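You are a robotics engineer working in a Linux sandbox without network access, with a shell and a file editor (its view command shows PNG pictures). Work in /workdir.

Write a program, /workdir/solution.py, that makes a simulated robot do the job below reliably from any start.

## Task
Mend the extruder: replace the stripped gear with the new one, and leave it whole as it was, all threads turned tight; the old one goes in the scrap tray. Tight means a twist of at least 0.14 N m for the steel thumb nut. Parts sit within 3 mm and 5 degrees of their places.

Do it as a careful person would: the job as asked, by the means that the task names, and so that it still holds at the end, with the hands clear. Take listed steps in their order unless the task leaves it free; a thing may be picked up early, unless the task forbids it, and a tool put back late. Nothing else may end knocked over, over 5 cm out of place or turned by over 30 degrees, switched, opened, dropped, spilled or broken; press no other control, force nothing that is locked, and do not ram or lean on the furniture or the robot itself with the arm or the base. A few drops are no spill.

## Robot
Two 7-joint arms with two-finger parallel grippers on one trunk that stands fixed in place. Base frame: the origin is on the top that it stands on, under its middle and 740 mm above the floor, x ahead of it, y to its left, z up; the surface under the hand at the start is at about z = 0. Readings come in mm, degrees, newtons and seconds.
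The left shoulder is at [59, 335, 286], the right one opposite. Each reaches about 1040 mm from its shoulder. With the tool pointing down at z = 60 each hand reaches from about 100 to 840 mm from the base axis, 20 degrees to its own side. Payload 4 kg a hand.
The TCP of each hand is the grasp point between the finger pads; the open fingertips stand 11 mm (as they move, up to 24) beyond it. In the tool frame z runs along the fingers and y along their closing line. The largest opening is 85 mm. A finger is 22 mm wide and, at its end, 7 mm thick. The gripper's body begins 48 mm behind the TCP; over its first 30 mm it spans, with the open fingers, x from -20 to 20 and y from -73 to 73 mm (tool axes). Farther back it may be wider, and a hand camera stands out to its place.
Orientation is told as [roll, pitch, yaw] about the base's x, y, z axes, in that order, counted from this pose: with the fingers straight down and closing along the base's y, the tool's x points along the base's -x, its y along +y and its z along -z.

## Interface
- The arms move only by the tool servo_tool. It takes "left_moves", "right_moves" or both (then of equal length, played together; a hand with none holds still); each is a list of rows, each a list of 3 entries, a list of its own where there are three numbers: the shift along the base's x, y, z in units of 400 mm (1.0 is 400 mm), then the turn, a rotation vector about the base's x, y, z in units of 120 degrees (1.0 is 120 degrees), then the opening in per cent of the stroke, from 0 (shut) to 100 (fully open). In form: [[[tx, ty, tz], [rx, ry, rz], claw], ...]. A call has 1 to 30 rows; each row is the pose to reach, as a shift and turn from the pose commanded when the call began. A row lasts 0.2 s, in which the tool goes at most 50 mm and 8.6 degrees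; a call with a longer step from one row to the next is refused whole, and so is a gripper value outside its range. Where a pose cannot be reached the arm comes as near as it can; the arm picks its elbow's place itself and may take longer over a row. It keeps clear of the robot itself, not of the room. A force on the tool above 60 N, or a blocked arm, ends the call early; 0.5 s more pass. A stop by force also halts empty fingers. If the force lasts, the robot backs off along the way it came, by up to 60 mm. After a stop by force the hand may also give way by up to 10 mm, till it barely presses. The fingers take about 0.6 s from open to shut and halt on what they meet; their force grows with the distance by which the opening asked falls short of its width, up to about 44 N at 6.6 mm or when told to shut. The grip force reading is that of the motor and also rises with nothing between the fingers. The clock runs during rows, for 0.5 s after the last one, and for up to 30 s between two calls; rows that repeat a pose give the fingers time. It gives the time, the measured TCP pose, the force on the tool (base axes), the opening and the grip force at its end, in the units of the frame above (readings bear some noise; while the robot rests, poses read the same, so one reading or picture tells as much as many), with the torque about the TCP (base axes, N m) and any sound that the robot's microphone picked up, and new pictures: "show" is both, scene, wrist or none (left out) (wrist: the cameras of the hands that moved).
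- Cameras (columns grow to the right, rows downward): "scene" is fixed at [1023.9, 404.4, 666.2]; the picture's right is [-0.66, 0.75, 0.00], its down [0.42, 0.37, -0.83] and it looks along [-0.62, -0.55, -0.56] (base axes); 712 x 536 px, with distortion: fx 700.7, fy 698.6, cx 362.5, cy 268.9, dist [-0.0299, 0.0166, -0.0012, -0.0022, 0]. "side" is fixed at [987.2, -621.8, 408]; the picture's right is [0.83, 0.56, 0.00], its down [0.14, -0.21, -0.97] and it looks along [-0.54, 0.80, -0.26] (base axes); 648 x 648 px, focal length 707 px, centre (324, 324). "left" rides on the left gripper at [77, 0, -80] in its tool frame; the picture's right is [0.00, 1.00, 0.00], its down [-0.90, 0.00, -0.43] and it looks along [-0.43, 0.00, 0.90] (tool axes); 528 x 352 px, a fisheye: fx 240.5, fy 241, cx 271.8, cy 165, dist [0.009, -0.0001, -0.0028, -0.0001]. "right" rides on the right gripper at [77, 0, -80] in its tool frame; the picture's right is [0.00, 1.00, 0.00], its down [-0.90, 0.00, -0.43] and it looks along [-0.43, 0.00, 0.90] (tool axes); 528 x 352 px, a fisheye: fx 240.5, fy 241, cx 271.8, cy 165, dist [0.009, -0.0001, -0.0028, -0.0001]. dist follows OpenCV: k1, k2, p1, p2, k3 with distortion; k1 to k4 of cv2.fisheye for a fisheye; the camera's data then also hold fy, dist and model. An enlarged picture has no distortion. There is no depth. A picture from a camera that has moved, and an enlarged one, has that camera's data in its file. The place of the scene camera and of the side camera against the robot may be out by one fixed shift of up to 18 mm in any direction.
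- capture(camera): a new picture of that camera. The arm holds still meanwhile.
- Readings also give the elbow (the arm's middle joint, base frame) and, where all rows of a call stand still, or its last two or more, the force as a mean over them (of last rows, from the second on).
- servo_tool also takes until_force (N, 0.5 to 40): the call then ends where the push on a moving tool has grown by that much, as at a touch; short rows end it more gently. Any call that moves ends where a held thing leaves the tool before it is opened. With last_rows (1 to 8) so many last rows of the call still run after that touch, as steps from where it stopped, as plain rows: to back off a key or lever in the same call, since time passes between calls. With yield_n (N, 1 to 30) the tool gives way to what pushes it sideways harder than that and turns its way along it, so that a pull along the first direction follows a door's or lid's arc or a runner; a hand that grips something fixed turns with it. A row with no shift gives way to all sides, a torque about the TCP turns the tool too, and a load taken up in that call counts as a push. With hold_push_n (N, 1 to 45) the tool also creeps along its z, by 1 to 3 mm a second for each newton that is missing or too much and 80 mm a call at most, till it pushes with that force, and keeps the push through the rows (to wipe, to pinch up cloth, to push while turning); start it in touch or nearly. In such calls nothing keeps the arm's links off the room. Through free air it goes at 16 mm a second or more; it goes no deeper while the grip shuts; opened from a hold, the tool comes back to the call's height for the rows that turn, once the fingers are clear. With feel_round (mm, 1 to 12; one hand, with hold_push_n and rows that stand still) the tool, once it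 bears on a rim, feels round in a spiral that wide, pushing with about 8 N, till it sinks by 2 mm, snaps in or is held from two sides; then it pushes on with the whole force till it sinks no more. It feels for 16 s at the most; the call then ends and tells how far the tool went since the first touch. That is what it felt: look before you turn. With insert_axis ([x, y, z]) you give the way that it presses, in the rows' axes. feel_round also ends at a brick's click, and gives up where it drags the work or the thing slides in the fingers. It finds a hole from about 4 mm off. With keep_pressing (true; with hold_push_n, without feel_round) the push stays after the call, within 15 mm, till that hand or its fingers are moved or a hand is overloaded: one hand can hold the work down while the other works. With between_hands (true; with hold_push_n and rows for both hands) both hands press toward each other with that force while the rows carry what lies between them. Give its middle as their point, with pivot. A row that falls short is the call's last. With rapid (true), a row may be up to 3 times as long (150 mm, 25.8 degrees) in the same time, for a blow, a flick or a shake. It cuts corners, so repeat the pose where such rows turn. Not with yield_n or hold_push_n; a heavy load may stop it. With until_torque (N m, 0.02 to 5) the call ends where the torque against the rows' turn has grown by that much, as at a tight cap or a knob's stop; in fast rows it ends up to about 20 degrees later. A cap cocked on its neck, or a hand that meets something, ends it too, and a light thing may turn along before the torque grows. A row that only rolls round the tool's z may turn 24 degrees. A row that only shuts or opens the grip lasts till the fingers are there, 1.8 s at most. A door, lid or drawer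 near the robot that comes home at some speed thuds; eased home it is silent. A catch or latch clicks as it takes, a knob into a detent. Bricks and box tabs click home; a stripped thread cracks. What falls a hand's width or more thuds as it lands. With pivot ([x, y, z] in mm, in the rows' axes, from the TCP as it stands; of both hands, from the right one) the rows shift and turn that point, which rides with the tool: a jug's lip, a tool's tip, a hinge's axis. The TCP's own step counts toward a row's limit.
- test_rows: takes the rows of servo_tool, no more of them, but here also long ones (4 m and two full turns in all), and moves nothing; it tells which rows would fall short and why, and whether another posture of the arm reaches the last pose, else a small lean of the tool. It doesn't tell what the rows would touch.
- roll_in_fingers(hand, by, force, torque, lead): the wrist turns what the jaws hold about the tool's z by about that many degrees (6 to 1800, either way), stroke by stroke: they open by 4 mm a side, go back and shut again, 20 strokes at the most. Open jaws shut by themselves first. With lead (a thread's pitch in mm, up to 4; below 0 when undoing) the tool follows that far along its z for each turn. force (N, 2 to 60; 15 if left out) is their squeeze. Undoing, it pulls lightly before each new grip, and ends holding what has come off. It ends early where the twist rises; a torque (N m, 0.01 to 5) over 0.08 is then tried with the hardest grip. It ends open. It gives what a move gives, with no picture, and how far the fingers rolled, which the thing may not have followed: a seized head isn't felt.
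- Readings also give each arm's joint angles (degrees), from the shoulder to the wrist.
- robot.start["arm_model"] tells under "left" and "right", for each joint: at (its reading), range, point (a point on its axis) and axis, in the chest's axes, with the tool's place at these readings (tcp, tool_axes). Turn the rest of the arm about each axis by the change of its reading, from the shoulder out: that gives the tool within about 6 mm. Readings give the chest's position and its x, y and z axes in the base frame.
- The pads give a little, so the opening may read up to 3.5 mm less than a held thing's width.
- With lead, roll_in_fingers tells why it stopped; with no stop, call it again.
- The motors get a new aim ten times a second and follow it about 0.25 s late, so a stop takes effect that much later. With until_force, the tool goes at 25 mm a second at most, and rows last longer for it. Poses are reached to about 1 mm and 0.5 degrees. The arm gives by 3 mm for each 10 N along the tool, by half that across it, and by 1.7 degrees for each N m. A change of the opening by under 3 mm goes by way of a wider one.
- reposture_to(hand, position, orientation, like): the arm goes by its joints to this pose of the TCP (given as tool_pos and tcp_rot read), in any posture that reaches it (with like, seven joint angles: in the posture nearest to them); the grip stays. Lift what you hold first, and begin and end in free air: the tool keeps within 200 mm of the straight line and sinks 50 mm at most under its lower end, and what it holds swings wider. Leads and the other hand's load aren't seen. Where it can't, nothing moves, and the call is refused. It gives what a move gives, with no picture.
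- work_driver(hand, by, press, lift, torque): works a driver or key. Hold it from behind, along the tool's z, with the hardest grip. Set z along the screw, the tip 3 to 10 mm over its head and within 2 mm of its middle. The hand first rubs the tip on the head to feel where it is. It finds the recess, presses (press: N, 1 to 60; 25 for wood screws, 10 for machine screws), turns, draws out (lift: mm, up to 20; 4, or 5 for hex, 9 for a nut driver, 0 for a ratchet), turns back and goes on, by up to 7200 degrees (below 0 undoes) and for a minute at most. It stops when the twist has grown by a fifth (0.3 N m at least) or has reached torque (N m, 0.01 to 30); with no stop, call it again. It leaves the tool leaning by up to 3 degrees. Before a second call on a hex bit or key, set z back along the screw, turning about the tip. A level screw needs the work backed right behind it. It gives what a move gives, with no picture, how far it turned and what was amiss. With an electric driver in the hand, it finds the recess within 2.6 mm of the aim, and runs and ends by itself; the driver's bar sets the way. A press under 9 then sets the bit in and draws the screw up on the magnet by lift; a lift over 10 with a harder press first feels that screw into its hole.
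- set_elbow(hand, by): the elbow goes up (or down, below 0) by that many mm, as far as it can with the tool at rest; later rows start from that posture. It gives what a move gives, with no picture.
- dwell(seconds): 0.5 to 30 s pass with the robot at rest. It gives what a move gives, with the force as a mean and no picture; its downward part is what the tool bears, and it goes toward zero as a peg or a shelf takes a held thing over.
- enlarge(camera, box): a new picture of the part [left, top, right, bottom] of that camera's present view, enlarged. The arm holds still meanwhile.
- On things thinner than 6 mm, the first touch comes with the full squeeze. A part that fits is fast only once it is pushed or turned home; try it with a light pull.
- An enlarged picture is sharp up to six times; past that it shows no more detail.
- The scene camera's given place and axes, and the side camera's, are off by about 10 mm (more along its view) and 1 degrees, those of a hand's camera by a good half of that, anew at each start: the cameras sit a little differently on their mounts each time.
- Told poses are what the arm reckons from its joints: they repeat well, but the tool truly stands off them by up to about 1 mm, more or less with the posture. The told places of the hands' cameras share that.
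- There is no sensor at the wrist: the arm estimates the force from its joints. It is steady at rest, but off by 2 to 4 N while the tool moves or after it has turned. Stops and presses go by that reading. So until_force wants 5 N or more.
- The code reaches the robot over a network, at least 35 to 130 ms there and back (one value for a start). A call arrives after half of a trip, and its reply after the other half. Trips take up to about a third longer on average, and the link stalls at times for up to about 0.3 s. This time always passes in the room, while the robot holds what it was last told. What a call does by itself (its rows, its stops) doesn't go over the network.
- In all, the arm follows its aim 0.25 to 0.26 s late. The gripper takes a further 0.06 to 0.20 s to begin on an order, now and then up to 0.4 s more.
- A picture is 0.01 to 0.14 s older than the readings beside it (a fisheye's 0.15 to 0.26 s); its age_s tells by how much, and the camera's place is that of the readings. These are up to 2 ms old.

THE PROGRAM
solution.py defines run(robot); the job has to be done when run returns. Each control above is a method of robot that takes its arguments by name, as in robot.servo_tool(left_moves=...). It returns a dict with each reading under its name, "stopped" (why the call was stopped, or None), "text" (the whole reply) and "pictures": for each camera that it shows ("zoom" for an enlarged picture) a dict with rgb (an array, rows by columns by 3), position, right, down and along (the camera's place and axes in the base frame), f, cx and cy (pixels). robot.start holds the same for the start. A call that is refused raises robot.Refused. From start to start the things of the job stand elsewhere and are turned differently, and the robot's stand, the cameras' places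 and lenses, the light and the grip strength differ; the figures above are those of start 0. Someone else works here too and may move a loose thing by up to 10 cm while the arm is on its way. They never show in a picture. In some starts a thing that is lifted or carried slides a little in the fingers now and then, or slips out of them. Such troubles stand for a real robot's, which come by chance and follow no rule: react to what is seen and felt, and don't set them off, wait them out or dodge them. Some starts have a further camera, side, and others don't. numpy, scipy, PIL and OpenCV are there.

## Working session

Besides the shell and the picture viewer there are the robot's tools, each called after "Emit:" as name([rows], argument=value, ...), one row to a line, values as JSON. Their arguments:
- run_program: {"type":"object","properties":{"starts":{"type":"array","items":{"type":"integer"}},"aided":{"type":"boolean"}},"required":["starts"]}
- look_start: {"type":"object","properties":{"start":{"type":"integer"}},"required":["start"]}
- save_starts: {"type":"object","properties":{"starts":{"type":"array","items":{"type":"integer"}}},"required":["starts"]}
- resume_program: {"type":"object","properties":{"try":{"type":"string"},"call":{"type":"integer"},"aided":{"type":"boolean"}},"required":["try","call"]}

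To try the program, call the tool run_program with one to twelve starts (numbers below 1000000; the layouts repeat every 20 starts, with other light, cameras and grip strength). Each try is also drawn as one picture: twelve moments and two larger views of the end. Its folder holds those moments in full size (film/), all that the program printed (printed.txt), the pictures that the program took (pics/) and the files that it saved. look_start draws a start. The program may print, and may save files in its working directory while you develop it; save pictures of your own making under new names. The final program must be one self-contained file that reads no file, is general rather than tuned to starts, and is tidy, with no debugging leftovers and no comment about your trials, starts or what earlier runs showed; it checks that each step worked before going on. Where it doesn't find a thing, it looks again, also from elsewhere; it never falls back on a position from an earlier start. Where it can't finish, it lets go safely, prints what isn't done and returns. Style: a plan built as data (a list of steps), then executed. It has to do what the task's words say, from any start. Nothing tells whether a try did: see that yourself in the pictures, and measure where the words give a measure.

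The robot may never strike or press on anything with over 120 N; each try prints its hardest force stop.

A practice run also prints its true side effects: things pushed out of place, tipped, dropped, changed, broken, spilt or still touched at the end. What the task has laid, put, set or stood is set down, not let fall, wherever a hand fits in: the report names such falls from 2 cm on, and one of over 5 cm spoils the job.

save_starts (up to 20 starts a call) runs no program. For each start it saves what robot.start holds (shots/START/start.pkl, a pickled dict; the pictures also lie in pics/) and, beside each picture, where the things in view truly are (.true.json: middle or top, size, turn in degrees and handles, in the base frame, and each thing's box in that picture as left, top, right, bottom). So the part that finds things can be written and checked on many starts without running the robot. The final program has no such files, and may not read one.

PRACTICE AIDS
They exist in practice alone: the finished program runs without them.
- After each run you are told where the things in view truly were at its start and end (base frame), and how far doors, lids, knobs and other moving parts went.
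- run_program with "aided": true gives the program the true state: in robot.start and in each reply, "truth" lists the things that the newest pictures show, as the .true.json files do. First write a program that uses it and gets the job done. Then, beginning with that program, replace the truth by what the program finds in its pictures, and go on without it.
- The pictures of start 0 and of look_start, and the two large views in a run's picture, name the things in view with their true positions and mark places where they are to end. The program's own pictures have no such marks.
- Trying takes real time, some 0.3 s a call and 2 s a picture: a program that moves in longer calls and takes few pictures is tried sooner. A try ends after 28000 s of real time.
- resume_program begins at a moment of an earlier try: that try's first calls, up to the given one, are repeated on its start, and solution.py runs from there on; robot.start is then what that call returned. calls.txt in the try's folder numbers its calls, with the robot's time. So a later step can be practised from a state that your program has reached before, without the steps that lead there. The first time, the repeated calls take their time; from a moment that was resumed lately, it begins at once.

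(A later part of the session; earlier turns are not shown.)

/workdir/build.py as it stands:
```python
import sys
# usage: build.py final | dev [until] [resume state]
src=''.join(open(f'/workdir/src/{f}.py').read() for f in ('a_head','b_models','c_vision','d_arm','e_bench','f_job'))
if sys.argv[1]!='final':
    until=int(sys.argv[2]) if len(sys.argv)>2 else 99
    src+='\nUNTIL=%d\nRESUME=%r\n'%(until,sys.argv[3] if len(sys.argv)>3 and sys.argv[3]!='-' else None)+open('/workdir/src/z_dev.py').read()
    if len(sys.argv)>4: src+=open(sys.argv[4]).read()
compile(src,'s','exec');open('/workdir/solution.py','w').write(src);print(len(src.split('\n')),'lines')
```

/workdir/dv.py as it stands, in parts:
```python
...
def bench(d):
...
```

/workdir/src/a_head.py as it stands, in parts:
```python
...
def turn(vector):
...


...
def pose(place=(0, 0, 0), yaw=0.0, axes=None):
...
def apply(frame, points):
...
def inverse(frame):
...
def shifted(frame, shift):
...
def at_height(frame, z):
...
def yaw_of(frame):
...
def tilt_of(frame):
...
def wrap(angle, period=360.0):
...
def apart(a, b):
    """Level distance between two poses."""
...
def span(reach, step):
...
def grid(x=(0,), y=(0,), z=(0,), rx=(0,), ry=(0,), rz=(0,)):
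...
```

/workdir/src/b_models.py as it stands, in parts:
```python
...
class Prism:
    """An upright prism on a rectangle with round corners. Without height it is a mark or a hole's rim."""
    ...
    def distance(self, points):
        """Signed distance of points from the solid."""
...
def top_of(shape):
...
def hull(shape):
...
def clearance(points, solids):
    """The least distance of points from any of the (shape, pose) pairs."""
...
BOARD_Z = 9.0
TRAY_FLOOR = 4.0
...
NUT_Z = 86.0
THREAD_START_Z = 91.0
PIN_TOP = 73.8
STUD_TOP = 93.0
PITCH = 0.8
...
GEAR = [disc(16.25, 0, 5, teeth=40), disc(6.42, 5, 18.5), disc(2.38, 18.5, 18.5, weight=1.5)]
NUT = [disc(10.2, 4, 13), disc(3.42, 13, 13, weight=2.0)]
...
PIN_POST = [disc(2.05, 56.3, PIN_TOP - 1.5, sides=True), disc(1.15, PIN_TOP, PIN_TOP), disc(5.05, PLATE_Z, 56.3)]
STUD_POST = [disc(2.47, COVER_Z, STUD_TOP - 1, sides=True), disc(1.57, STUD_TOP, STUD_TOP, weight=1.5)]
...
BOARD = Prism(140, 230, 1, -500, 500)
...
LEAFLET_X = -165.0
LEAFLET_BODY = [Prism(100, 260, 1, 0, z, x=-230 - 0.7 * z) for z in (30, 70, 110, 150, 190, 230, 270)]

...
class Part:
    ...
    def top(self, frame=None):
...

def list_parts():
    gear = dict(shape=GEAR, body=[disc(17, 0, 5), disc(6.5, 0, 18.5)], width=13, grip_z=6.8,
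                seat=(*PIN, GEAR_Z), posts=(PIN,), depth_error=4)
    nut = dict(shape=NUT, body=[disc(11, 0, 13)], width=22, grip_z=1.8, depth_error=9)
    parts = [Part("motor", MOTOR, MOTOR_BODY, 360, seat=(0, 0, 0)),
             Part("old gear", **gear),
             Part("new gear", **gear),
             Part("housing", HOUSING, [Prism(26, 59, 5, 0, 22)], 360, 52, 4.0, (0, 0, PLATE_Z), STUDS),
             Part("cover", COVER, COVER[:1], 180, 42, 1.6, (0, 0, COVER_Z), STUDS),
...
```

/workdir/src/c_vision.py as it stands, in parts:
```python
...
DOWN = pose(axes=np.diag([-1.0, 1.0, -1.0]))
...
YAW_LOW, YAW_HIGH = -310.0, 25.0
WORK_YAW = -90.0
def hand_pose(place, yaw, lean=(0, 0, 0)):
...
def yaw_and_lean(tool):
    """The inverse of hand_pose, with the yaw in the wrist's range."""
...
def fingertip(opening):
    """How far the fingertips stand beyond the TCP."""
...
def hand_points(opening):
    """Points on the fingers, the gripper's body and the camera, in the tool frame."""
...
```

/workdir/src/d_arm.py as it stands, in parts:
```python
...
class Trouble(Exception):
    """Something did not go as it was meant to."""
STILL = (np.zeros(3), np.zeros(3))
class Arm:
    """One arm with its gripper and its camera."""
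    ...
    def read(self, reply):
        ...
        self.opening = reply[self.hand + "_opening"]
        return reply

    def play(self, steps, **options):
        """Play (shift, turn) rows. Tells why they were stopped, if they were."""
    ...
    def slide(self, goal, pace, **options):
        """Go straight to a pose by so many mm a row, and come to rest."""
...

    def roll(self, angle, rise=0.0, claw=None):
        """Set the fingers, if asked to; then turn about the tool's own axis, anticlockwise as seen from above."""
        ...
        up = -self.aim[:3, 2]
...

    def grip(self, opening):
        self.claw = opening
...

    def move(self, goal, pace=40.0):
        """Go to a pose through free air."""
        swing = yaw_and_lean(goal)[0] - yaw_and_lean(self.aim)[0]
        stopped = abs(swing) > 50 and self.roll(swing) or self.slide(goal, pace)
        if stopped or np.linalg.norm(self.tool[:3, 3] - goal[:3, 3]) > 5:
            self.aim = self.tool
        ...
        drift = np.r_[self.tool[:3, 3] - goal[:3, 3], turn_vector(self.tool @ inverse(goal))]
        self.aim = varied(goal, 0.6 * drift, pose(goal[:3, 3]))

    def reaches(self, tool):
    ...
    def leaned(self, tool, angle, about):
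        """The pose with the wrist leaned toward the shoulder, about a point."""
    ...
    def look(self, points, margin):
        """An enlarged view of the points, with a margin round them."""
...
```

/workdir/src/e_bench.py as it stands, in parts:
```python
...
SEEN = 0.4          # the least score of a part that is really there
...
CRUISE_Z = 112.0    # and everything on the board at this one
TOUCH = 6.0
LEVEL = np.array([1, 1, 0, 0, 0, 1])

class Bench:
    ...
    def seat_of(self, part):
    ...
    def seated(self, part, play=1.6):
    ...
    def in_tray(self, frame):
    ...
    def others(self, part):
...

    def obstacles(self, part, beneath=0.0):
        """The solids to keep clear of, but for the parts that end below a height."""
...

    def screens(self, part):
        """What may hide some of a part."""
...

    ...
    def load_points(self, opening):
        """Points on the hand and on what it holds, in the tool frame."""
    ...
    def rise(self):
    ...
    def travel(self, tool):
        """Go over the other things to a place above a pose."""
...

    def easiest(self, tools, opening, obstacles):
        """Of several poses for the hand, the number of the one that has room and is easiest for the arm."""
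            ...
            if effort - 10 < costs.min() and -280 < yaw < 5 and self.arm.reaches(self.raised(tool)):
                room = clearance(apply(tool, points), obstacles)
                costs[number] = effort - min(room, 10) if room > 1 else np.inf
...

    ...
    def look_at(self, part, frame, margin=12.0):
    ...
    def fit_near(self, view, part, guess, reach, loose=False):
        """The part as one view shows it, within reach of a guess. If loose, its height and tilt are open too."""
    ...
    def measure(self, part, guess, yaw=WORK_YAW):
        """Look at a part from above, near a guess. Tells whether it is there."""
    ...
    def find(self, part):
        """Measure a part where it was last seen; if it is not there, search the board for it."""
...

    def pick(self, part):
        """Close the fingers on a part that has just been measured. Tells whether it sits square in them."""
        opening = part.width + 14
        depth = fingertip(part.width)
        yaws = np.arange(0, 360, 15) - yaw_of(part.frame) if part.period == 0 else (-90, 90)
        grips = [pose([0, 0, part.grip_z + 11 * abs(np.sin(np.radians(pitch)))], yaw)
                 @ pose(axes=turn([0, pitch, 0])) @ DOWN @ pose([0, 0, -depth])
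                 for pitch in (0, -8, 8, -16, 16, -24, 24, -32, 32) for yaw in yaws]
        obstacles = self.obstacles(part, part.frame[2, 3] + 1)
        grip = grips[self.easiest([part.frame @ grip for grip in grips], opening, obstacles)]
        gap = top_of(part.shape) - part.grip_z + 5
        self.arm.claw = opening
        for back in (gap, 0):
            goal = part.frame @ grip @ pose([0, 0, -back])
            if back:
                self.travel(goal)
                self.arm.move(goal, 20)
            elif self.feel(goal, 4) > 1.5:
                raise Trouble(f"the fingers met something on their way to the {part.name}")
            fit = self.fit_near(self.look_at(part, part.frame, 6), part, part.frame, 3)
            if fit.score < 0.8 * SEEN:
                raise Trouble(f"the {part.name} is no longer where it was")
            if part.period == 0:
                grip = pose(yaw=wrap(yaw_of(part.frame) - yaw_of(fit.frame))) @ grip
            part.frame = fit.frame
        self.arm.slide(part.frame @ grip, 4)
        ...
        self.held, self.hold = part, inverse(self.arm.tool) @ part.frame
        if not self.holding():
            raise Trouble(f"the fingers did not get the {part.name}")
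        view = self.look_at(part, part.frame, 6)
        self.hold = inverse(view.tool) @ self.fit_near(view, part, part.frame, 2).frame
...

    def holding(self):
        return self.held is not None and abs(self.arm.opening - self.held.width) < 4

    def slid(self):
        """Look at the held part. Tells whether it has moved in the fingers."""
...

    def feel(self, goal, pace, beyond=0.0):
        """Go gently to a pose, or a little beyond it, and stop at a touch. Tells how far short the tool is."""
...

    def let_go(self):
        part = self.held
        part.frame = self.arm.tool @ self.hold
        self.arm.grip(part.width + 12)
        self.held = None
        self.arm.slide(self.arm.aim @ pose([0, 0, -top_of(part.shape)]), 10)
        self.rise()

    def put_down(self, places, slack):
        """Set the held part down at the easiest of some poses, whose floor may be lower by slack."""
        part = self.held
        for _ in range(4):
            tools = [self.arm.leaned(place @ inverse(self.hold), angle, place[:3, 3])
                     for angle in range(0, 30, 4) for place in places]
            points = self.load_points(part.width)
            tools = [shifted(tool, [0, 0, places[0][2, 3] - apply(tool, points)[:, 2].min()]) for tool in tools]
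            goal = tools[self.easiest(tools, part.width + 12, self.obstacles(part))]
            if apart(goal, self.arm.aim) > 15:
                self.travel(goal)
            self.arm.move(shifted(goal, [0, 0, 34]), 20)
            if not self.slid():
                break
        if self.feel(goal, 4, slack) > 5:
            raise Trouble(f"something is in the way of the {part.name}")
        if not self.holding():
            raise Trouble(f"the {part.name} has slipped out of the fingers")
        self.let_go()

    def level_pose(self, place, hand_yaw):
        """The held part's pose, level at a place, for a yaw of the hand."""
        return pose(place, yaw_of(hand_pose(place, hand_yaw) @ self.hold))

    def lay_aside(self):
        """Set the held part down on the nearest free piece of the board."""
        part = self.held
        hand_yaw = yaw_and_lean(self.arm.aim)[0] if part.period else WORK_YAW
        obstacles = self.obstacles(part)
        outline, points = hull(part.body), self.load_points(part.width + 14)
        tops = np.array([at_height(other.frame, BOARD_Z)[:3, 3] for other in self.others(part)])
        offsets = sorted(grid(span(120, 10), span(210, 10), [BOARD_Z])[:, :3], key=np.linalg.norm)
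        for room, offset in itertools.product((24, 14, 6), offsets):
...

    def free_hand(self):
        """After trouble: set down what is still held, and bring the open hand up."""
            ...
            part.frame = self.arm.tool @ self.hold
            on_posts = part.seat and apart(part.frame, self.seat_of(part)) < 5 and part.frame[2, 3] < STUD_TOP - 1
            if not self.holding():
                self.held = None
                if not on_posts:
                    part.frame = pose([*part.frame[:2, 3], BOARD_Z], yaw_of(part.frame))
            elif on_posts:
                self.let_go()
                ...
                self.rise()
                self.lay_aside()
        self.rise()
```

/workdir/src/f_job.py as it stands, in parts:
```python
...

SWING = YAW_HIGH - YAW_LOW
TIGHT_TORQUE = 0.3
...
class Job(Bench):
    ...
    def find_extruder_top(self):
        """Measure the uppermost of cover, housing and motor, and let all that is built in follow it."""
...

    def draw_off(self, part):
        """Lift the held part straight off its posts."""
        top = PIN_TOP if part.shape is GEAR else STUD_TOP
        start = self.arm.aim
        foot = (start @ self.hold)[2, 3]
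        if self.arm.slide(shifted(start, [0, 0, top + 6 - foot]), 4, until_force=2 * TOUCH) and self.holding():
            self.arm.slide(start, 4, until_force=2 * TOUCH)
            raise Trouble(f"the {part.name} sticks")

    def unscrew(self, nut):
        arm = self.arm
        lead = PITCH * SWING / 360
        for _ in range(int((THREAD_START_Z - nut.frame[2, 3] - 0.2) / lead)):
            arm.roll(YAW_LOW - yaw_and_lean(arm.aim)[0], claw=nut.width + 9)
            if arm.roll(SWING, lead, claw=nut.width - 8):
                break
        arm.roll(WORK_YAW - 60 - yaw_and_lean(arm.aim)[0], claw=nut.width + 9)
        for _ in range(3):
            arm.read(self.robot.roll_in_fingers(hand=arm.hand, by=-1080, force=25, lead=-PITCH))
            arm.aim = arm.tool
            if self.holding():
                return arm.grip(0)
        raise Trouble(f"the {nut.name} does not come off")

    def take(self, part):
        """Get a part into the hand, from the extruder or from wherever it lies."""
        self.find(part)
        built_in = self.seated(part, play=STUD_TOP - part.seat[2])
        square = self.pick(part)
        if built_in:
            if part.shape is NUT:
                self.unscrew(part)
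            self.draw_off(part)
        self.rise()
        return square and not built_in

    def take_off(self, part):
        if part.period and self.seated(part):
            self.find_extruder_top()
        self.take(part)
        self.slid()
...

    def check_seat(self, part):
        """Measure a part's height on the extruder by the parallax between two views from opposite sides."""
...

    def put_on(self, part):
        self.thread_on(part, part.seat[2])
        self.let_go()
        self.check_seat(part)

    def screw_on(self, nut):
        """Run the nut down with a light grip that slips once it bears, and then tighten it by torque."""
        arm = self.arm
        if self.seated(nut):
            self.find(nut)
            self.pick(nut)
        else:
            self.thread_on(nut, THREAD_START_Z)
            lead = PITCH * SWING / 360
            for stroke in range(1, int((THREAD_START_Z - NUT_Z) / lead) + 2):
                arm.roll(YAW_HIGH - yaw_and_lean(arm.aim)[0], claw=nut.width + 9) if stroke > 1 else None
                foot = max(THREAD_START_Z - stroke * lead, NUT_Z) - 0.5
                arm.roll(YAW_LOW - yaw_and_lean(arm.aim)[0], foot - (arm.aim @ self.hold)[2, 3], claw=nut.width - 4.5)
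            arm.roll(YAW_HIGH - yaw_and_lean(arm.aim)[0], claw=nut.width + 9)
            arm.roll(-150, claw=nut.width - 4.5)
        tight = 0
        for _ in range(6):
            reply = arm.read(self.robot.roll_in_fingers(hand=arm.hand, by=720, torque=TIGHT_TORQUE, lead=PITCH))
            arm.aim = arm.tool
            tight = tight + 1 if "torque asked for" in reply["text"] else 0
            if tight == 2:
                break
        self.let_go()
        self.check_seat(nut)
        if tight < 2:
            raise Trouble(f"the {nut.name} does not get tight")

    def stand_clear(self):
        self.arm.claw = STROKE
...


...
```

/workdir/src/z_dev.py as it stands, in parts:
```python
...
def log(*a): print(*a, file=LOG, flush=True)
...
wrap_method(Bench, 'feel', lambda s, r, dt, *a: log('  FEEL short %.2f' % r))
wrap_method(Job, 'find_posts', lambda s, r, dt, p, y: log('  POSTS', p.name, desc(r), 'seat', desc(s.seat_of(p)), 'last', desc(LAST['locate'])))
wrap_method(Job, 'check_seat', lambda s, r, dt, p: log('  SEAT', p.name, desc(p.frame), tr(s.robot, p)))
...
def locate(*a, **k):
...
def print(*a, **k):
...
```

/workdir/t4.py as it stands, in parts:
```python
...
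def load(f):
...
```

```bash
cd /workdir && python - <<'E'
def sub(s,a,b,new):
    i=s.index(a);j=s.index(b,i);return s[:i]+new+s[j:]
s=open('src/b_models.py').read()
s=sub(s,'LEAFLET_BODY =','\n\n','LEAFLET_BODY = [Prism(100, 260, 1, 0, z + 25, x=-260 - z / 2) for z in range(0, 200, 25)]')
s=s.replace('''

def list_parts():''','''
    def grip(self, yaw, pitch=0.0):
        """The tool's pose on the part."""
        tips = pose([0, 0, self.grip_z + 11 * abs(np.sin(np.radians(pitch)))], yaw) @ pose(axes=turn([0, pitch, 0]))
        return tips @ DOWN @ pose([0, 0, -fingertip(self.width)])


def list_parts():''')
open('src/b_models.py','w').write(s)
s=open('src/d_arm.py').read()
s=s.replace('''        return reply

''','''        self.wrist_angle = reply[self.hand + "_joint angles"][-1]
        return reply

    def yaw(self):
        """The hand's yaw, with the whole turns that its last joint has made."""
        about = self.wrist_angle - 140
        return about + wrap(yaw_and_lean(self.aim)[0] - about)

''',1)
s=sub(s,'    def roll(','    def grip','''    def roll_to(self, yaw, rise=0.0, claw=None):
        """Set the fingers, if asked to, and then turn about the tool's own axis."""
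        first = [] if claw in (None, self.claw) else [STILL]
        self.claw = self.claw if claw is None else claw
        up, angle = -self.aim[:3, 2], yaw - self.yaw()
        shares = np.linspace(0, 1, int(abs(angle) / 23.95) + 2)[1:]
        return self.play(first + [(up * rise * share, up * angle * share) for share in shares])

''')
s=s.replace('''        swing = yaw_and_lean(goal)[0] - yaw_and_lean(self.aim)[0]
        stopped = abs(swing) > 50 and self.roll(swing) or self.slide(goal, pace)
''','''        yaw = yaw_and_lean(goal)[0]
        stopped = self.roll_to(yaw) if abs(yaw - self.yaw()) > 50 else None
        stopped = stopped or self.slide(goal, pace)
''').replace('0.6 * drift','0.4 * drift')
open('src/d_arm.py','w').write(s)

s=open('src/e_bench.py').read()
s=sub(s,'    def obstacles','    def screens','''    def solids(self, part, beneath=0.0):
        """The other parts' bodies, but for those that end below a height."""
        return [(other.body, other.frame) for other in self.others(part) if other.top()[2] > beneath]

    def leaflet(self):
        return [(LEAFLET_BODY, pose(self.motor.frame[:3, 3]))]

''')
s=s.replace('room = clearance(apply(tool, points), obstacles)','room = clearance(apply(tool, points), solids + self.leaflet())').replace('def easiest(self, tools, opening, obstacles)','def easiest(self, tools, opening, solids)')
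s=sub(s,'    def pick(','    def holding','''    def pick(self, part):
        """Close the fingers on a part that has just been measured. Tells whether it sits square in them."""
        self.arm.claw = part.width + FINGER_ROOM
        yaws = (-90, 90) if part.period else np.arange(0, 360, 15) - yaw_of(part.frame)
        grips = [part.grip(yaw, pitch) for pitch in (0, -8, 8, -16, 16, -24, 24, -32, 32) for yaw in yaws]
        solids = self.solids(part, part.frame[2, 3] + 1)
        grip = grips[self.easiest([part.frame @ grip for grip in grips], self.arm.claw, solids)]
        hover = part.frame @ grip @ pose([0, 0, part.grip_z - top_of(part.shape) - 6])
        self.travel(hover)
        self.arm.move(hover, 20)
        fit = self.fit_near(self.look_at(part, part.frame, 6), part, part.frame, 3)
        if fit.score < 0.8 * SEEN:
            raise Trouble(f"the {part.name} is no longer where it was")
        part.frame = fit.frame if part.period else pose(fit.frame[:3, 3], axes=part.frame[:3, :3])
        if self.feel(part.frame @ grip, 4) > 1.5:
            raise Trouble(f"the fingers met something on their way to the {part.name}")
        self.arm.grip(0)
        self.held, self.hold = part, inverse(self.arm.tool) @ part.frame
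        if not self.holding():
            raise Trouble(f"the fingers did not get the {part.name}")
        view = self.look_at(part, part.frame, 6)
        self.hold = inverse(view.tool) @ self.fit_near(view, part, part.frame, 2).frame
        return tilt_of(part.frame) < 1 and tilt_of(grip @ DOWN) < 1

''')
s=s.replace('TOUCH = 6.0\n','FINGER_ROOM = 13.0  # how much wider than a part the fingers open\nTOUCH = 6.0         # in newtons\n')
s=s.replace('''    def slid(self):''','''    def check_held(self):
        if not self.holding():
            raise Trouble(f"the {self.held.name} has slipped out of the fingers")

    def slid(self):''').replace('''        if not self.holding():
            raise Trouble(f"the {part.name} has slipped out of the fingers")
        view =''','''        self.check_held()
        view =''')
s=sub(s,'    def let_go','    def free_hand','''    def let_go(self):
        part = self.held
        part.frame = self.arm.tool @ self.hold
        self.arm.grip(part.width + FINGER_ROOM)
        self.held = None
        self.arm.slide(self.arm.aim @ pose([0, 0, -top_of(part.shape)]), 10)
        self.rise()

    def put_down(self, places, gap):
        """Set the held part down at the easiest of some poses, feeling the way over the last gap."""
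        part = self.held
        points = self.load_points(part.width)
        tools = [self.arm.leaned(place @ inverse(self.hold), angle, place[:3, 3])
                 for angle in range(0, 30, 4) for place in places]
        tools = [shifted(tool, [0, 0, places[0][2, 3] - apply(tool, points)[:, 2].min()]) for tool in tools]
        goal = tools[self.easiest(tools, part.width + FINGER_ROOM, self.solids(part))]
        self.travel(goal)
        self.arm.move(shifted(goal, [0, 0, gap]), 25)
        short = self.feel(goal, 3, 4)
        self.check_held()
        if short > 10:
            raise Trouble(f"something is in the way of the {part.name}")
        self.let_go()
        part.frame = pose([*part.frame[:2, 3], places[0][2, 3]], yaw_of(part.frame))

    def level_pose(self, place, hand_yaw):
        """The held part's pose, level at a place, for a yaw of the hand."""
        return pose(place, yaw_of(hand_pose(place, hand_yaw) @ self.hold))

    def free_place(self, part, solids):
        """The nearest pose on the board with room for a part, and for the hand across it."""
        outline, grip = hull(part.body), part.grip(WORK_YAW)
        points = np.vstack([outline, apply(grip, hand_points(part.width + FINGER_ROOM))])
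        middles = np.array([[*frame[:2, 3], BOARD_Z] for _, frame in solids])
        offsets = sorted(grid(span(120, 10), span(210, 10), [BOARD_Z])[:, :3], key=np.linalg.norm)
        for room, yaw, offset in itertools.product((20, 12, 5), (0, 90, -90), offsets):
            place = pose(self.motor.frame[:3, 3] + offset, yaw)
            if (BOARD.distance(apply(inverse(self.motor.frame) @ place, outline)).max() < -5
                    and self.arm.reaches(at_height(place, CRUISE_Z + 20) @ grip) and not self.in_tray(place)
                    and clearance(middles, [(part.body, place)]) > room + 10
                    and clearance(apply(place, points), solids) > room
                    and clearance(apply(place, points), self.leaflet()) > 4):
                return place
        raise Trouble(f"there is no free place for the {part.name}")

    def berth(self, part):
        """A free place for a part that leaves room for the larger ones still to come off."""
        solids = self.solids(part)
        for larger in (self.parts["housing"], self.parts["cover"]):
            if larger.width > part.width and self.seated(larger):
                across = Prism(larger.width / 2 + 22, 12, 1, 0, 30)
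                solids.append((larger.body + [across], self.free_place(larger, solids)))
        return self.free_place(part, solids)

    def lay_aside(self, berth):
        self.put_down([self.level_pose(berth[:3, 3], WORK_YAW + yaw_of(berth))], 22)

''')
s=s.replace('self.lay_aside()','self.lay_aside(self.berth(part))')
s=sub(s,'                if not on_posts:','            elif on_posts','''                floor = part.seat[2] if over_posts else BOARD_Z
                part.frame = pose([*part.frame[:2, 3], floor], yaw_of(part.frame))
''')
s=s.replace('on_posts = part.seat and apart(part.frame, self.seat_of(part)) < 5 and part.frame[2, 3] < STUD_TOP - 1','over_posts = apart(part.frame, self.seat_of(part)) < 3').replace('elif on_posts:','elif over_posts and part.frame[2, 3] < part.post_top() - 1:')
open('src/e_bench.py','w').write(s)
s=open('src/b_models.py').read()
s=s.replace('''    def grip(self''','''    def post_top(self):
        return PIN_TOP if self.shape is GEAR else STUD_TOP

    def grip(self''')
open('src/b_models.py','w').write(s)

s=open('src/f_job.py').read()
s=sub(s,'    def draw_off','    def check_seat','''    def draw_off(self, part):
        """Lift the held part straight off its posts."""
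        start = self.arm.aim
        lift = max(part.post_top() + 4 - (start @ self.hold)[2, 3], 2)
        if self.arm.slide(shifted(start, [0, 0, lift]), 5, until_force=2 * TOUCH):
            self.check_held()
            self.arm.slide(start, 5, until_force=2 * TOUCH)
            raise Trouble(f"the {part.name} sticks")

    def unscrew(self, nut):
        """Run the nut up in long strokes; the last bit is rolled off with a light pull, which tells when it is free."""
        arm = self.arm
        for _ in range(int((THREAD_START_Z - nut.frame[2, 3] - 0.2) / LEAD)):
            arm.roll_to(YAW_LOW, claw=nut.width + 9)
            arm.roll_to(YAW_HIGH, LEAD, claw=nut.width - 8)
        arm.roll_to(YAW_LOW + 25, claw=nut.width + 9)
        for _ in range(3):
            arm.twist(by=-1080, force=25, lead=-PITCH)
            if self.holding():
                return arm.grip(0)
        raise Trouble(f"the {nut.name} does not come off")

    def take(self, part):
        """Get a measured part into the hand, from the extruder or wherever it lies. Tells whether it sits square."""
        built_in = self.seated(part, play=part.post_top() - part.seat[2])
        square = self.pick(part)
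        if built_in:
            if part.shape is NUT:
                self.unscrew(part)
            self.draw_off(part)
        return square and not built_in

    def take_off(self, part):
        if part.period and self.seated(part):
            self.find_extruder_top()
        else:
            self.find(part)
        if part.frame[2, 3] > BOARD_Z + 1 or tilt_of(part.frame) > 3:
            berth = self.berth(part)
            self.take(part)
            self.lay_aside(berth)
            self.find(part)

    def scrap(self, gear):
        self.find(self.tray)
        self.find(gear)
        if not self.in_tray(gear.frame):
            self.take(gear)
            self.find(self.tray)
            inward = np.clip((inverse(self.tray.frame) @ self.motor.frame)[:2, 3] / 8, [-5, -12], [5, 12])
            place = apply(self.tray.frame, [*inward, TRAY_FLOOR])
            self.put_down([self.level_pose(place, yaw) for yaw in range(-270, 1, 15)], 28)
            self.find(self.tray)
            self.find(gear)
            if not self.in_tray(gear.frame):
                raise Trouble(f"the {gear.name} is not in the tray")

    def find_posts(self, part):
        """The pose in which a part fits on its posts, as they are seen now."""
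        self.find_extruder_top()
        shape = PIN_POST if part.shape is GEAR else STUD_POST
        around = [(other.body, other.frame) for other in self.others(self.motor) if self.seated(other)]
        guesses = [self.motor.frame @ pose([*post, 0]) for post in part.posts]
        view = self.arm.look([apply(guess, [0, 0, part.post_top()]) for guess in guesses], 12)
        fits = [locate(view, shape, guess, grid(span(3, 0.25), span(3, 0.25)), 0.4, [2, 2, 0, 0, 0, 0], around=around)
                for guess in guesses]
        places = [fit.frame[:2, 3] for fit in fits]
        seen, built = complex(*(places[-1] - places[0])), complex(*np.subtract(part.posts[-1], part.posts[0]))
        if min(fit.score for fit in fits) < 0.7 * SEEN or abs(abs(seen) - abs(built)) > 1.2:
            return self.seat_of(part)
        return pose([*np.mean(places, axis=0), part.seat[2]], np.angle(seen * built.conjugate(), deg=True))

    def lower_on(self, part, foot_z):
        """Fetch a part and lower it over its posts till it bears at a height. It stays in the fingers."""
        target = at_height(self.find_posts(part), foot_z)
        self.find(part)
        if not self.take(part):
            self.lay_aside(self.berth(part))
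            target = at_height(self.find_posts(part), foot_z)
            self.find(part)
            self.take(part)
        if part.period == 0:
            target = self.level_pose(target[:3, 3], WORK_YAW + wrap(yaw_of(self.motor.frame), 180))
        elif part.period == 180:
            easy = yaw_of(self.level_pose(target[:3, 3], WORK_YAW))
            target = pose(target[:3, 3], easy + wrap(yaw_of(target) - easy, 180))
        over = at_height(target, part.post_top() + 8)
        self.travel(over @ inverse(self.hold))
        self.arm.move(over @ inverse(self.hold), 15)
        if self.slid():
            if tilt_of(DOWN @ self.hold) > 3:
                raise Trouble(f"the {part.name} has turned in the fingers")
            self.arm.move(over @ inverse(self.hold), 5)
        short = self.feel(target @ inverse(self.hold), 3, 5)
        self.check_held()
        if abs(short) > (1.4 if short > 0 else 3):
            self.draw_off(part)
            raise Trouble(f"the {part.name} does not go on")

''')
s=sub(s,'    def put_on','    def stand_clear','''    def put_on(self, part):
        if not (self.seated(part) and self.measure(part, part.frame) and self.seated(part)):
            self.lower_on(part, part.seat[2])
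            self.let_go()
        self.check_seat(part)

    def screw_on(self, nut):
        """Run the nut down with a light grip that slips once it bears, and then tighten it by torque."""
        arm = self.arm
        if self.seated(nut) and self.measure(nut, nut.frame):
            self.check_seat(nut)
            self.pick(nut)
        else:
            self.lower_on(nut, THREAD_START_Z)
            foot = THREAD_START_Z
            while foot > NUT_Z - 0.2:
                foot -= PITCH * (arm.yaw() - YAW_LOW) / 360
                arm.roll_to(YAW_LOW, max(foot, NUT_Z) - 0.5 - (arm.aim @ self.hold)[2, 3], claw=nut.width - 4.5)
                self.hold = inverse(nut.grip(0))
                arm.roll_to(YAW_HIGH, max(foot, NUT_Z) - (arm.aim @ self.hold)[2, 3], claw=nut.width + 9)
        tight = 0
        for _ in range(6):
            tight = tight + 1 if "torque asked for" in arm.twist(by=720, torque=TIGHT_TORQUE, lead=PITCH) else 0
            if tight == 2:
                break
        self.let_go()
        self.check_seat(nut)
        if tight < 2:
            raise Trouble(f"the {nut.name} does not get tight")

''')
s=s.replace('SWING = YAW_HIGH - YAW_LOW','LEAD = PITCH * (YAW_HIGH - YAW_LOW) / 360       # how far a nut goes in one stroke of the wrist')
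open('src/f_job.py','w').write(s)
s=open('src/d_arm.py').read()
s=s.replace('''    def move(self''','''    def twist(self, **options):
        """Roll what is between the fingers. Tells what came of it."""
        reply = self.read(self.robot.roll_in_fingers(hand=self.hand, **options))
        self.aim = self.tool
        return reply["text"]

    def move(self''')
open('src/d_arm.py','w').write(s)
s=open('src/z_dev.py').read()
s=s.replace("lambda s, r, dt, p, y: log('  POSTS'","lambda s, r, dt, p: log('  POSTS'").replace("'t%.0f'","'t%.1f'")
open('src/z_dev.py','w').write(s)
E
cat > t11.py <<'E'
from dv import *
import json
im=[]
for k in range(20):
    T=[]
    for f in glob.glob(f'shots/{k}/pics/*.true.json'):
        tr=json.load(open(f));T+=tr if isinstance(tr,list) else tr['things']
    g=lambda n:[t for t in T if n in t['name'] and 'centre' in t][0]
    b=bench(dict(frames={},held=None,hold=None));b.arm=Arm.__new__(Arm);b.arm.shoulder=np.array([58,-335,286.])
    b.motor.frame=pose([*g('cover')['centre'][:2],0]);b.tray.frame=pose([*g('tray')['centre'][:2],9],g('tray')['yaw']+90);b.parts['new gear'].frame=pose([*g('new gear')['centre'][:2],9])
    for n in ('old gear','housing','cover','first nut','second nut'): b.parts[n].frame=b.seat_of(b.parts[n])
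    o='';t0=time.time()
    for n in ('first nut','second nut','cover','housing'):
        p=b.parts[n];p.frame=b.berth(p);o+=' %s%s'%((p.frame-b.motor.frame)[:2,3].astype(int),'' if abs(yaw_of(p.frame))<1 else round(yaw_of(p.frame)))
    try: o+=' gear %s'%(b.berth(b.parts['new gear'])-b.motor.frame)[:2,3].astype(int)
    except Trouble: o+=' NOGEAR'
    print(k,b.motor.frame[:2,3],(b.tray.frame-b.motor.frame)[:2,3],(b.parts['new gear'].frame-b.motor.frame)[:2,3],'|',o,round(time.time()-t0,1))
E
python t11.py; python build.py dev
```

```text
0 [540.   0.] [-108.   20.] [66. 15.] |  [ -70 -100] [ -70 -150] [  80 -100] [  0 130] gear [ 10 -90] 2.9
1 [590. -50.] [-75. 165.] [ 77. -27.] |  [ 30 100] [   0 -180] [  70 -120] [-90 -90] gear [-110   10] 3.5
2 [590.  50.] [-75. 165.] [ -37. -114.] |  [  20 -190] [  90 -200] [-100 -160] [ 90 -90] gear [-40 -90] 3.5
3 [540.  50.] [-25. 135.] [ 157. -120.] |  [  10 -170] [  80 -180] [  80 -100] [-90 -90] gear [ 10 -90] 4.2
4 [540.   0.] [-16. 126.] [  67. -147.] |  [120   0] [120 -50] [   0 -200]90 [-90 -90] gear [ 10 -90] 5.2
5 [540.   0.] [118. -44.] [-69.   6.] |  [  70 -140] [   0 -170] [ -80 -100] [  0 130] gear [ 10 -90] 3.4
6 [590. -50.] [-75. 165.] [111. -79.] |  [ 30 100] [ 120 -130] [  10 -170] [-90 -90] gear [ 60 -90] 4.2
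1280 linesTraceback (most recent call last):
  File "/workdir/t11.py", line 10, in <module>
    b.motor.frame=pose([*g('cover')['centre'][:2],0]);b.tray.frame=pose([*g('tray')['centre'][:2],9],g('tray')['yaw']+90);b.parts['new gear'].frame=pose([*g('new gear')['centre'][:2],9])
                                                                          ~^^^^^^^^
  File "/workdir/t11.py", line 8, in <lambda>
    g=lambda n:[t for t in T if n in t['name'] and 'centre' in t][0]
               ~~~~~~~~~~~~~~~~~~~~~~~~~~~~~~~~~~~~~~~~~~~~~~~~~~^^^
IndexError: list index out of range
```

```bash
cd /workdir && sed -i 's/product((20, 12, 5)/product((15, 10, 5)/' src/e_bench.py && sed -i "s/^    g=lambda n:\(.*\)\[0\]$/    g=lambda n:(\1+[dict(centre=[733,35],yaw=90)])[0]/; s/range(20)/range(7,20)/" t11.py && python t11.py; python build.py dev
```

```text
7 [590.  50.] [143. -15.] [ 129. -106.] |  [  60 -100] [  60 -140] [ -30 -120] [-90  80] gear [-90 -20] 2.7
8 [540.   0.] [-24. 114.] [ -11. -154.] |  [120   0] [  50 -180] [  80 -100] [-90 -80] gear [ 10 -90] 3.1
9 [540.   0.] [-98. -29.] [  -8. -142.] |  [ 40 100] [ -60 -100] [  80 -100] [-80  90] gear [90  0] 2.3
10 [ 590. -100.] [-56. 122.] [ 135. -126.] |  [  60 -100] [120 -10] [ 70 100] [-90 -80] gear [-110   20] 3.4
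11 [540.   0.] [-27. 134.] [ 18. -87.] |  [120   0] [   0 -160] [  90 -100] [-90 -80] gear [40 80] 3.8
12 [590. -50.] [-58. 128.] [ 64. -26.] |  [   0 -160] [ -50 -190] [  70 -110] [-90 -80] gear [40 80] 3.9
13 [490. -50.] [-75. 165.] [180. -81.] |  [  60 -100] [120   0] [ -30 -120] [80 90] gear [-40  80] 4.2
14 [490. -50.] [-75. 165.] [ 29. -88.] |  [120   0] [120 -40] [ -40 -120] [80 90] gear [-40  80] 3.5
15 [590.  50.] [  6. 137.] [ 100. -192.] |  [-110   90] [   0 -160] [  80 -100] [-90 -80] gear [ 10 -90] 2.4
16 [ 540. -150.] [-105.    4.] [  0. 125.] |  [ -60 -100] [-60 100] [  10 -120] [80 90] gear [ 0 90] 2.8
17 [490. -50.] [-75. 165.] [ 153. -191.] |  [  60 -100] [120   0] [ -30 -120] [80 90] gear [-40  80] 3.5
18 [590. -50.] [-21. 136.] [99. 18.] |  [   0 -160] [  60 -180] [  80 -100] [-90 -80] gear [90  0] 3.0
19 [540.   0.] [-75. 165.] [ 105. -192.] |  [  60 -100] [120   0] [ 20 110] [-90 -80] gear [-50  80] 5.9
1280 lines
```

Emit:
run_program(starts=[0,3,4,7], aided=true)

```text
start 0: the program ran to its end; ended at 840 s after 398 calls; force stops 0; side effects: none; picture: runs/014_start0/film.png
truly, at the start (base frame, mm): new gear middle [606.0, 15.0, 18.0], turned -72.0 degrees; gear housing middle [540.0, -1.0, 66.0], turned 90.0 degrees; housing cover middle [540.0, 0.0, 81.0], turned 90.0 degrees; steel thumb nut middle [554.0, -39.0, 92.0], turned 90.0 degrees; steel thumb nut middle [526.0, 39.0, 92.0], turned 90.0 degrees; scrap tray top [432.0, 20.0, 13.0], turned 66.0 degrees; extruder leaflet middle [246.0, 30.0, 133.0], turned 86.0 degrees; scrap tray middle [432.0, 20.0, 20.0], turned 66.0 degrees; extruder motor middle [540.0, 0.0, 53.0], turned 90.0 degrees; extruder project board middle [540.0, 0.0, 25.0], turned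 90.0 degrees; blue t-shirt middle [323.0, 473.0, 34.0], its own corners (two of the hem, then the upper outer ends) [[324.0, 542.0, 2.0], [323.0, 486.0, 1.0], [230.0, 445.0, 1.0], [405.0, 532.0, 5.0]], the middle of its top edge [318.0, 382.0, 2.0], 21% lying open; yellow patch plug middle [438.0, -378.0, 14.0], turned 90.0 degrees; yellow patch lead middle [305.0, -378.0, 12.0]
truly, at the end (base frame, mm): new gear middle [540.0, 12.0, 66.0], turned 3.0 degrees; gear housing middle [541.0, -1.0, 66.0], turned 89.0 degrees; housing cover middle [541.0, -1.0, 81.0], turned 89.0 degrees; steel thumb nut middle [554.0, -39.0, 92.0], turned 45.0 degrees; steel thumb nut middle [527.0, 39.0, 92.0], turned 81.0 degrees; stripped gear middle [437.0, 19.0, 22.0], turned 4.0 degrees; scrap tray top [432.0, 20.0, 13.0], turned 66.0 degrees; extruder motor middle [540.0, 0.0, 53.0], turned 89.0 degrees; extruder project board middle [540.0, 0.0, 25.0], turned 90.0 degrees; scrap tray middle [432.0, 20.0, 20.0], turned 66.0 degrees; blue t-shirt middle [323.0, 473.0, 34.0], its own corners (two of the hem, then the upper outer ends) [[324.0, 542.0, 2.0], [323.0, 486.0, 1.0], [230.0, 445.0, 1.0], [405.0, 532.0, 5.0]], the middle of its top edge [318.0, 382.0, 2.0], 21% lying open; extruder leaflet middle [246.0, 30.0, 133.0], turned 86.0 degrees; yellow patch plug middle [438.0, -378.0, 14.0], turned 90.0 degrees; yellow patch lead middle [305.0, -378.0, 12.0]
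fit the new gear: the new gear does not go on
put the gear housing back: the housing is no longer where it was
done 398 839.6

start 3: the program ran to its end; ended at 862 s after 402 calls; force stops 0; side effects: none; picture: runs/014_start3/film.png
truly, at the start (base frame, mm): new gear middle [697.0, -70.0, 14.0], turned 88.0 degrees; gear housing middle [540.0, 49.0, 66.0], turned 90.0 degrees; housing cover middle [540.0, 50.0, 81.0], turned 90.0 degrees; steel thumb nut middle [554.0, 11.0, 92.0], turned 90.0 degrees; steel thumb nut middle [526.0, 89.0, 92.0], turned 90.0 degrees; scrap tray top [515.0, 185.0, 13.0], turned 104.0 degrees; yellow patch plug middle [438.0, -328.0, 14.0], turned 90.0 degrees; extruder leaflet middle [262.0, 21.0, 133.0], turned 88.0 degrees; yellow patch lead middle [305.0, -328.0, 12.0]; scrap tray middle [515.0, 185.0, 20.0], turned 104.0 degrees; extruder motor middle [540.0, 50.0, 53.0], turned 90.0 degrees; extruder project board middle [540.0, 50.0, 25.0], turned 90.0 degrees; patch lead board middle [305.0, -428.0, 5.0], turned 90.0 degrees; yellow patch plug middle [172.0, -328.0, 14.0], turned 90.0 degrees
truly, at the end (base frame, mm): new gear middle [540.0, 62.0, 66.0], turned -3.0 degrees; gear housing middle [539.0, 49.0, 66.0], turned 90.0 degrees; housing cover middle [540.0, 50.0, 81.0], turned 90.0 degrees; steel thumb nut middle [554.0, 11.0, 92.0], turned 88.0 degrees; steel thumb nut middle [526.0, 89.0, 92.0], turned 86.0 degrees; stripped gear middle [517.0, 174.0, 22.0], turned 60.0 degrees; scrap tray top [515.0, 185.0, 13.0], turned 104.0 degrees; extruder motor middle [540.0, 50.0, 53.0], turned 90.0 degrees; extruder project board middle [540.0, 50.0, 25.0], turned 90.0 degrees;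 extruder leaflet middle [262.0, 21.0, 133.0], turned 88.0 degrees; scrap tray middle [515.0, 185.0, 20.0], turned 104.0 degrees; blue t-shirt middle [323.0, 523.0, 34.0], its own corners (two of the hem, then the upper outer ends) [[323.0, 592.0, 2.0], [323.0, 536.0, 1.0], [229.0, 496.0, 1.0], [405.0, 583.0, 5.0]], the middle of its top edge [318.0, 432.0, 2.0], 21% lying open; yellow patch plug middle [438.0, -328.0, 14.0], turned 90.0 degrees; yellow patch lead middle [305.0, -328.0, 12.0]
put the gear housing back: the motor does not sit right
put the gear housing back: the motor does not sit right
put the cover back: a move was cut short (stopped in row 7 (right hand): the held thing left the tool; the commanded pose is now the measured one)
done 402 861.8

start 4: the program ran to its end; ended at 813 s after 363 calls; force stops 0; side effects: none; picture: runs/014_start4/film.png
truly, at the start (base frame, mm): new gear middle [607.0, -147.0, 18.0], turned 99.0 degrees; gear housing middle [540.0, -1.0, 66.0], turned 90.0 degrees; housing cover middle [540.0, 0.0, 81.0], turned 90.0 degrees; steel thumb nut middle [554.0, -39.0, 92.0], turned 90.0 degrees; steel thumb nut middle [526.0, 39.0, 92.0], turned 90.0 degrees; scrap tray top [524.0, 126.0, 13.0], turned -157.0 degrees; scrap tray middle [524.0, 126.0, 20.0], turned -157.0 degrees; extruder leaflet middle [264.0, -6.0, 133.0], turned 88.0 degrees; extruder motor middle [540.0, 0.0, 53.0], turned 90.0 degrees; extruder project board middle [540.0, 0.0, 25.0], turned 90.0 degrees; yellow patch plug middle [438.0, -378.0, 14.0], turned 90.0 degrees; blue t-shirt middle [323.0, 473.0, 34.0], its own corners (two of the hem, then the upper outer ends) [[324.0, 542.0, 2.0], [323.0, 486.0, 1.0],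 [230.0, 445.0, 1.0], [405.0, 532.0, 5.0]], the middle of its top edge [318.0, 382.0, 2.0], 21% lying open; yellow patch lead middle [305.0, -378.0, 12.0]
truly, at the end (base frame, mm): new gear middle [540.0, 11.0, 66.0], turned 100.0 degrees; gear housing middle [539.0, -2.0, 66.0], turned 89.0 degrees; housing cover middle [540.0, -2.0, 81.0], turned 89.0 degrees; steel thumb nut middle [554.0, -40.0, 92.0], turned 84.0 degrees; steel thumb nut middle [525.0, 38.0, 92.0], turned 112.0 degrees; stripped gear middle [522.0, 121.0, 22.0], turned 91.0 degrees; scrap tray top [524.0, 126.0, 13.0], turned -157.0 degrees; extruder motor middle [540.0, -1.0, 53.0], turned 90.0 degrees; extruder project board middle [540.0, 0.0, 25.0], turned 90.0 degrees; scrap tray middle [524.0, 126.0, 20.0], turned -157.0 degrees; extruder leaflet middle [264.0, -6.0, 133.0], turned 88.0 degrees; blue t-shirt middle [323.0, 473.0, 34.0], its own corners (two of the hem, then the upper outer ends) [[324.0, 542.0, 2.0], [323.0, 486.0, 1.0], [230.0, 445.0, 1.0], [405.0, 532.0, 5.0]], the middle of its top edge [318.0, 382.0, 2.0], 21% lying open; yellow patch plug middle [438.0, -378.0, 14.0], turned 90.0 degrees; yellow patch lead middle [305.0, -378.0, 12.0]
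screw the second thumb nut tight: the second nut is no longer where it was
done 363 813.1

start 7: the program ran to its end; ended at 844 s after 390 calls; force stops 0; side effects: none; picture: runs/014_start7/film.png
truly, at the start (base frame, mm): new gear middle [719.0, -56.0, 18.0], turned -149.0 degrees; gear housing middle [590.0, 49.0, 66.0], turned 90.0 degrees; housing cover middle [590.0, 50.0, 81.0], turned 90.0 degrees; steel thumb nut middle [604.0, 11.0, 92.0], turned 90.0 degrees; steel thumb nut middle [576.0, 89.0, 92.0], turned 90.0 degrees; scrap tray top [733.0, 35.0, 13.0], turned -84.0 degrees; extruder leaflet middle [294.0, 26.0, 133.0], turned 99.0 degrees; extruder motor middle [590.0, 50.0, 53.0], turned 90.0 degrees; extruder project board middle [590.0, 50.0, 25.0], turned 90.0 degrees; yellow patch plug middle [488.0, -328.0, 14.0], turned 90.0 degrees; yellow patch lead middle [355.0, -328.0, 12.0]; yellow patch plug middle [222.0, -328.0, 14.0], turned 90.0 degrees; patch lead board middle [355.0, -428.0, 5.0], turned 90.0 degrees; blue t-shirt middle [373.0, 523.0, 34.0], its own corners (two of the hem, then the upper outer ends) [[374.0, 592.0, 2.0], [373.0, 536.0, 1.0], [280.0, 495.0, 1.0], [455.0, 582.0, 5.0]], the middle of its top edge [368.0, 432.0, 2.0], 21% lying open
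truly, at the end (base frame, mm): new gear middle [589.0, 62.0, 66.0], turned -134.0 degrees; gear housing middle [590.0, 49.0, 66.0], turned 90.0 degrees; housing cover middle [590.0, 50.0, 81.0], turned 90.0 degrees; steel thumb nut middle [604.0, 11.0, 92.0], turned 87.0 degrees; steel thumb nut middle [575.0, 89.0, 92.0], turned 87.0 degrees; stripped gear middle [729.0, 37.0, 23.0], turned 18.0 degrees; scrap tray top [733.0, 35.0, 13.0], turned -84.0 degrees; extruder motor middle [590.0, 50.0, 53.0], turned 90.0 degrees; extruder project board middle [590.0, 50.0, 25.0], turned 90.0 degrees; scrap tray middle [734.0, 35.0, 19.0], turned -84.0 degrees; extruder leaflet middle [294.0, 26.0, 133.0], turned 99.0 degrees; blue t-shirt middle [373.0, 523.0, 34.0], its own corners (two of the hem, then the upper outer ends) [[374.0, 592.0, 2.0], [373.0, 536.0, 1.0], [280.0, 495.0, 1.0], [455.0, 582.0, 5.0]], the middle of its top edge [368.0, 432.0, 2.0], 21% lying open; yellow patch plug middle [488.0, -328.0, 14.0], turned 90.0 degrees; yellow patch lead middle [355.0, -328.0, 12.0]
take off the cover: a move was cut short (stopped in row 6 (right hand): the held thing left the tool; the commanded pose is now the measured one)
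fit the new gear: the new gear is no longer where it was
done 390 843.6
```

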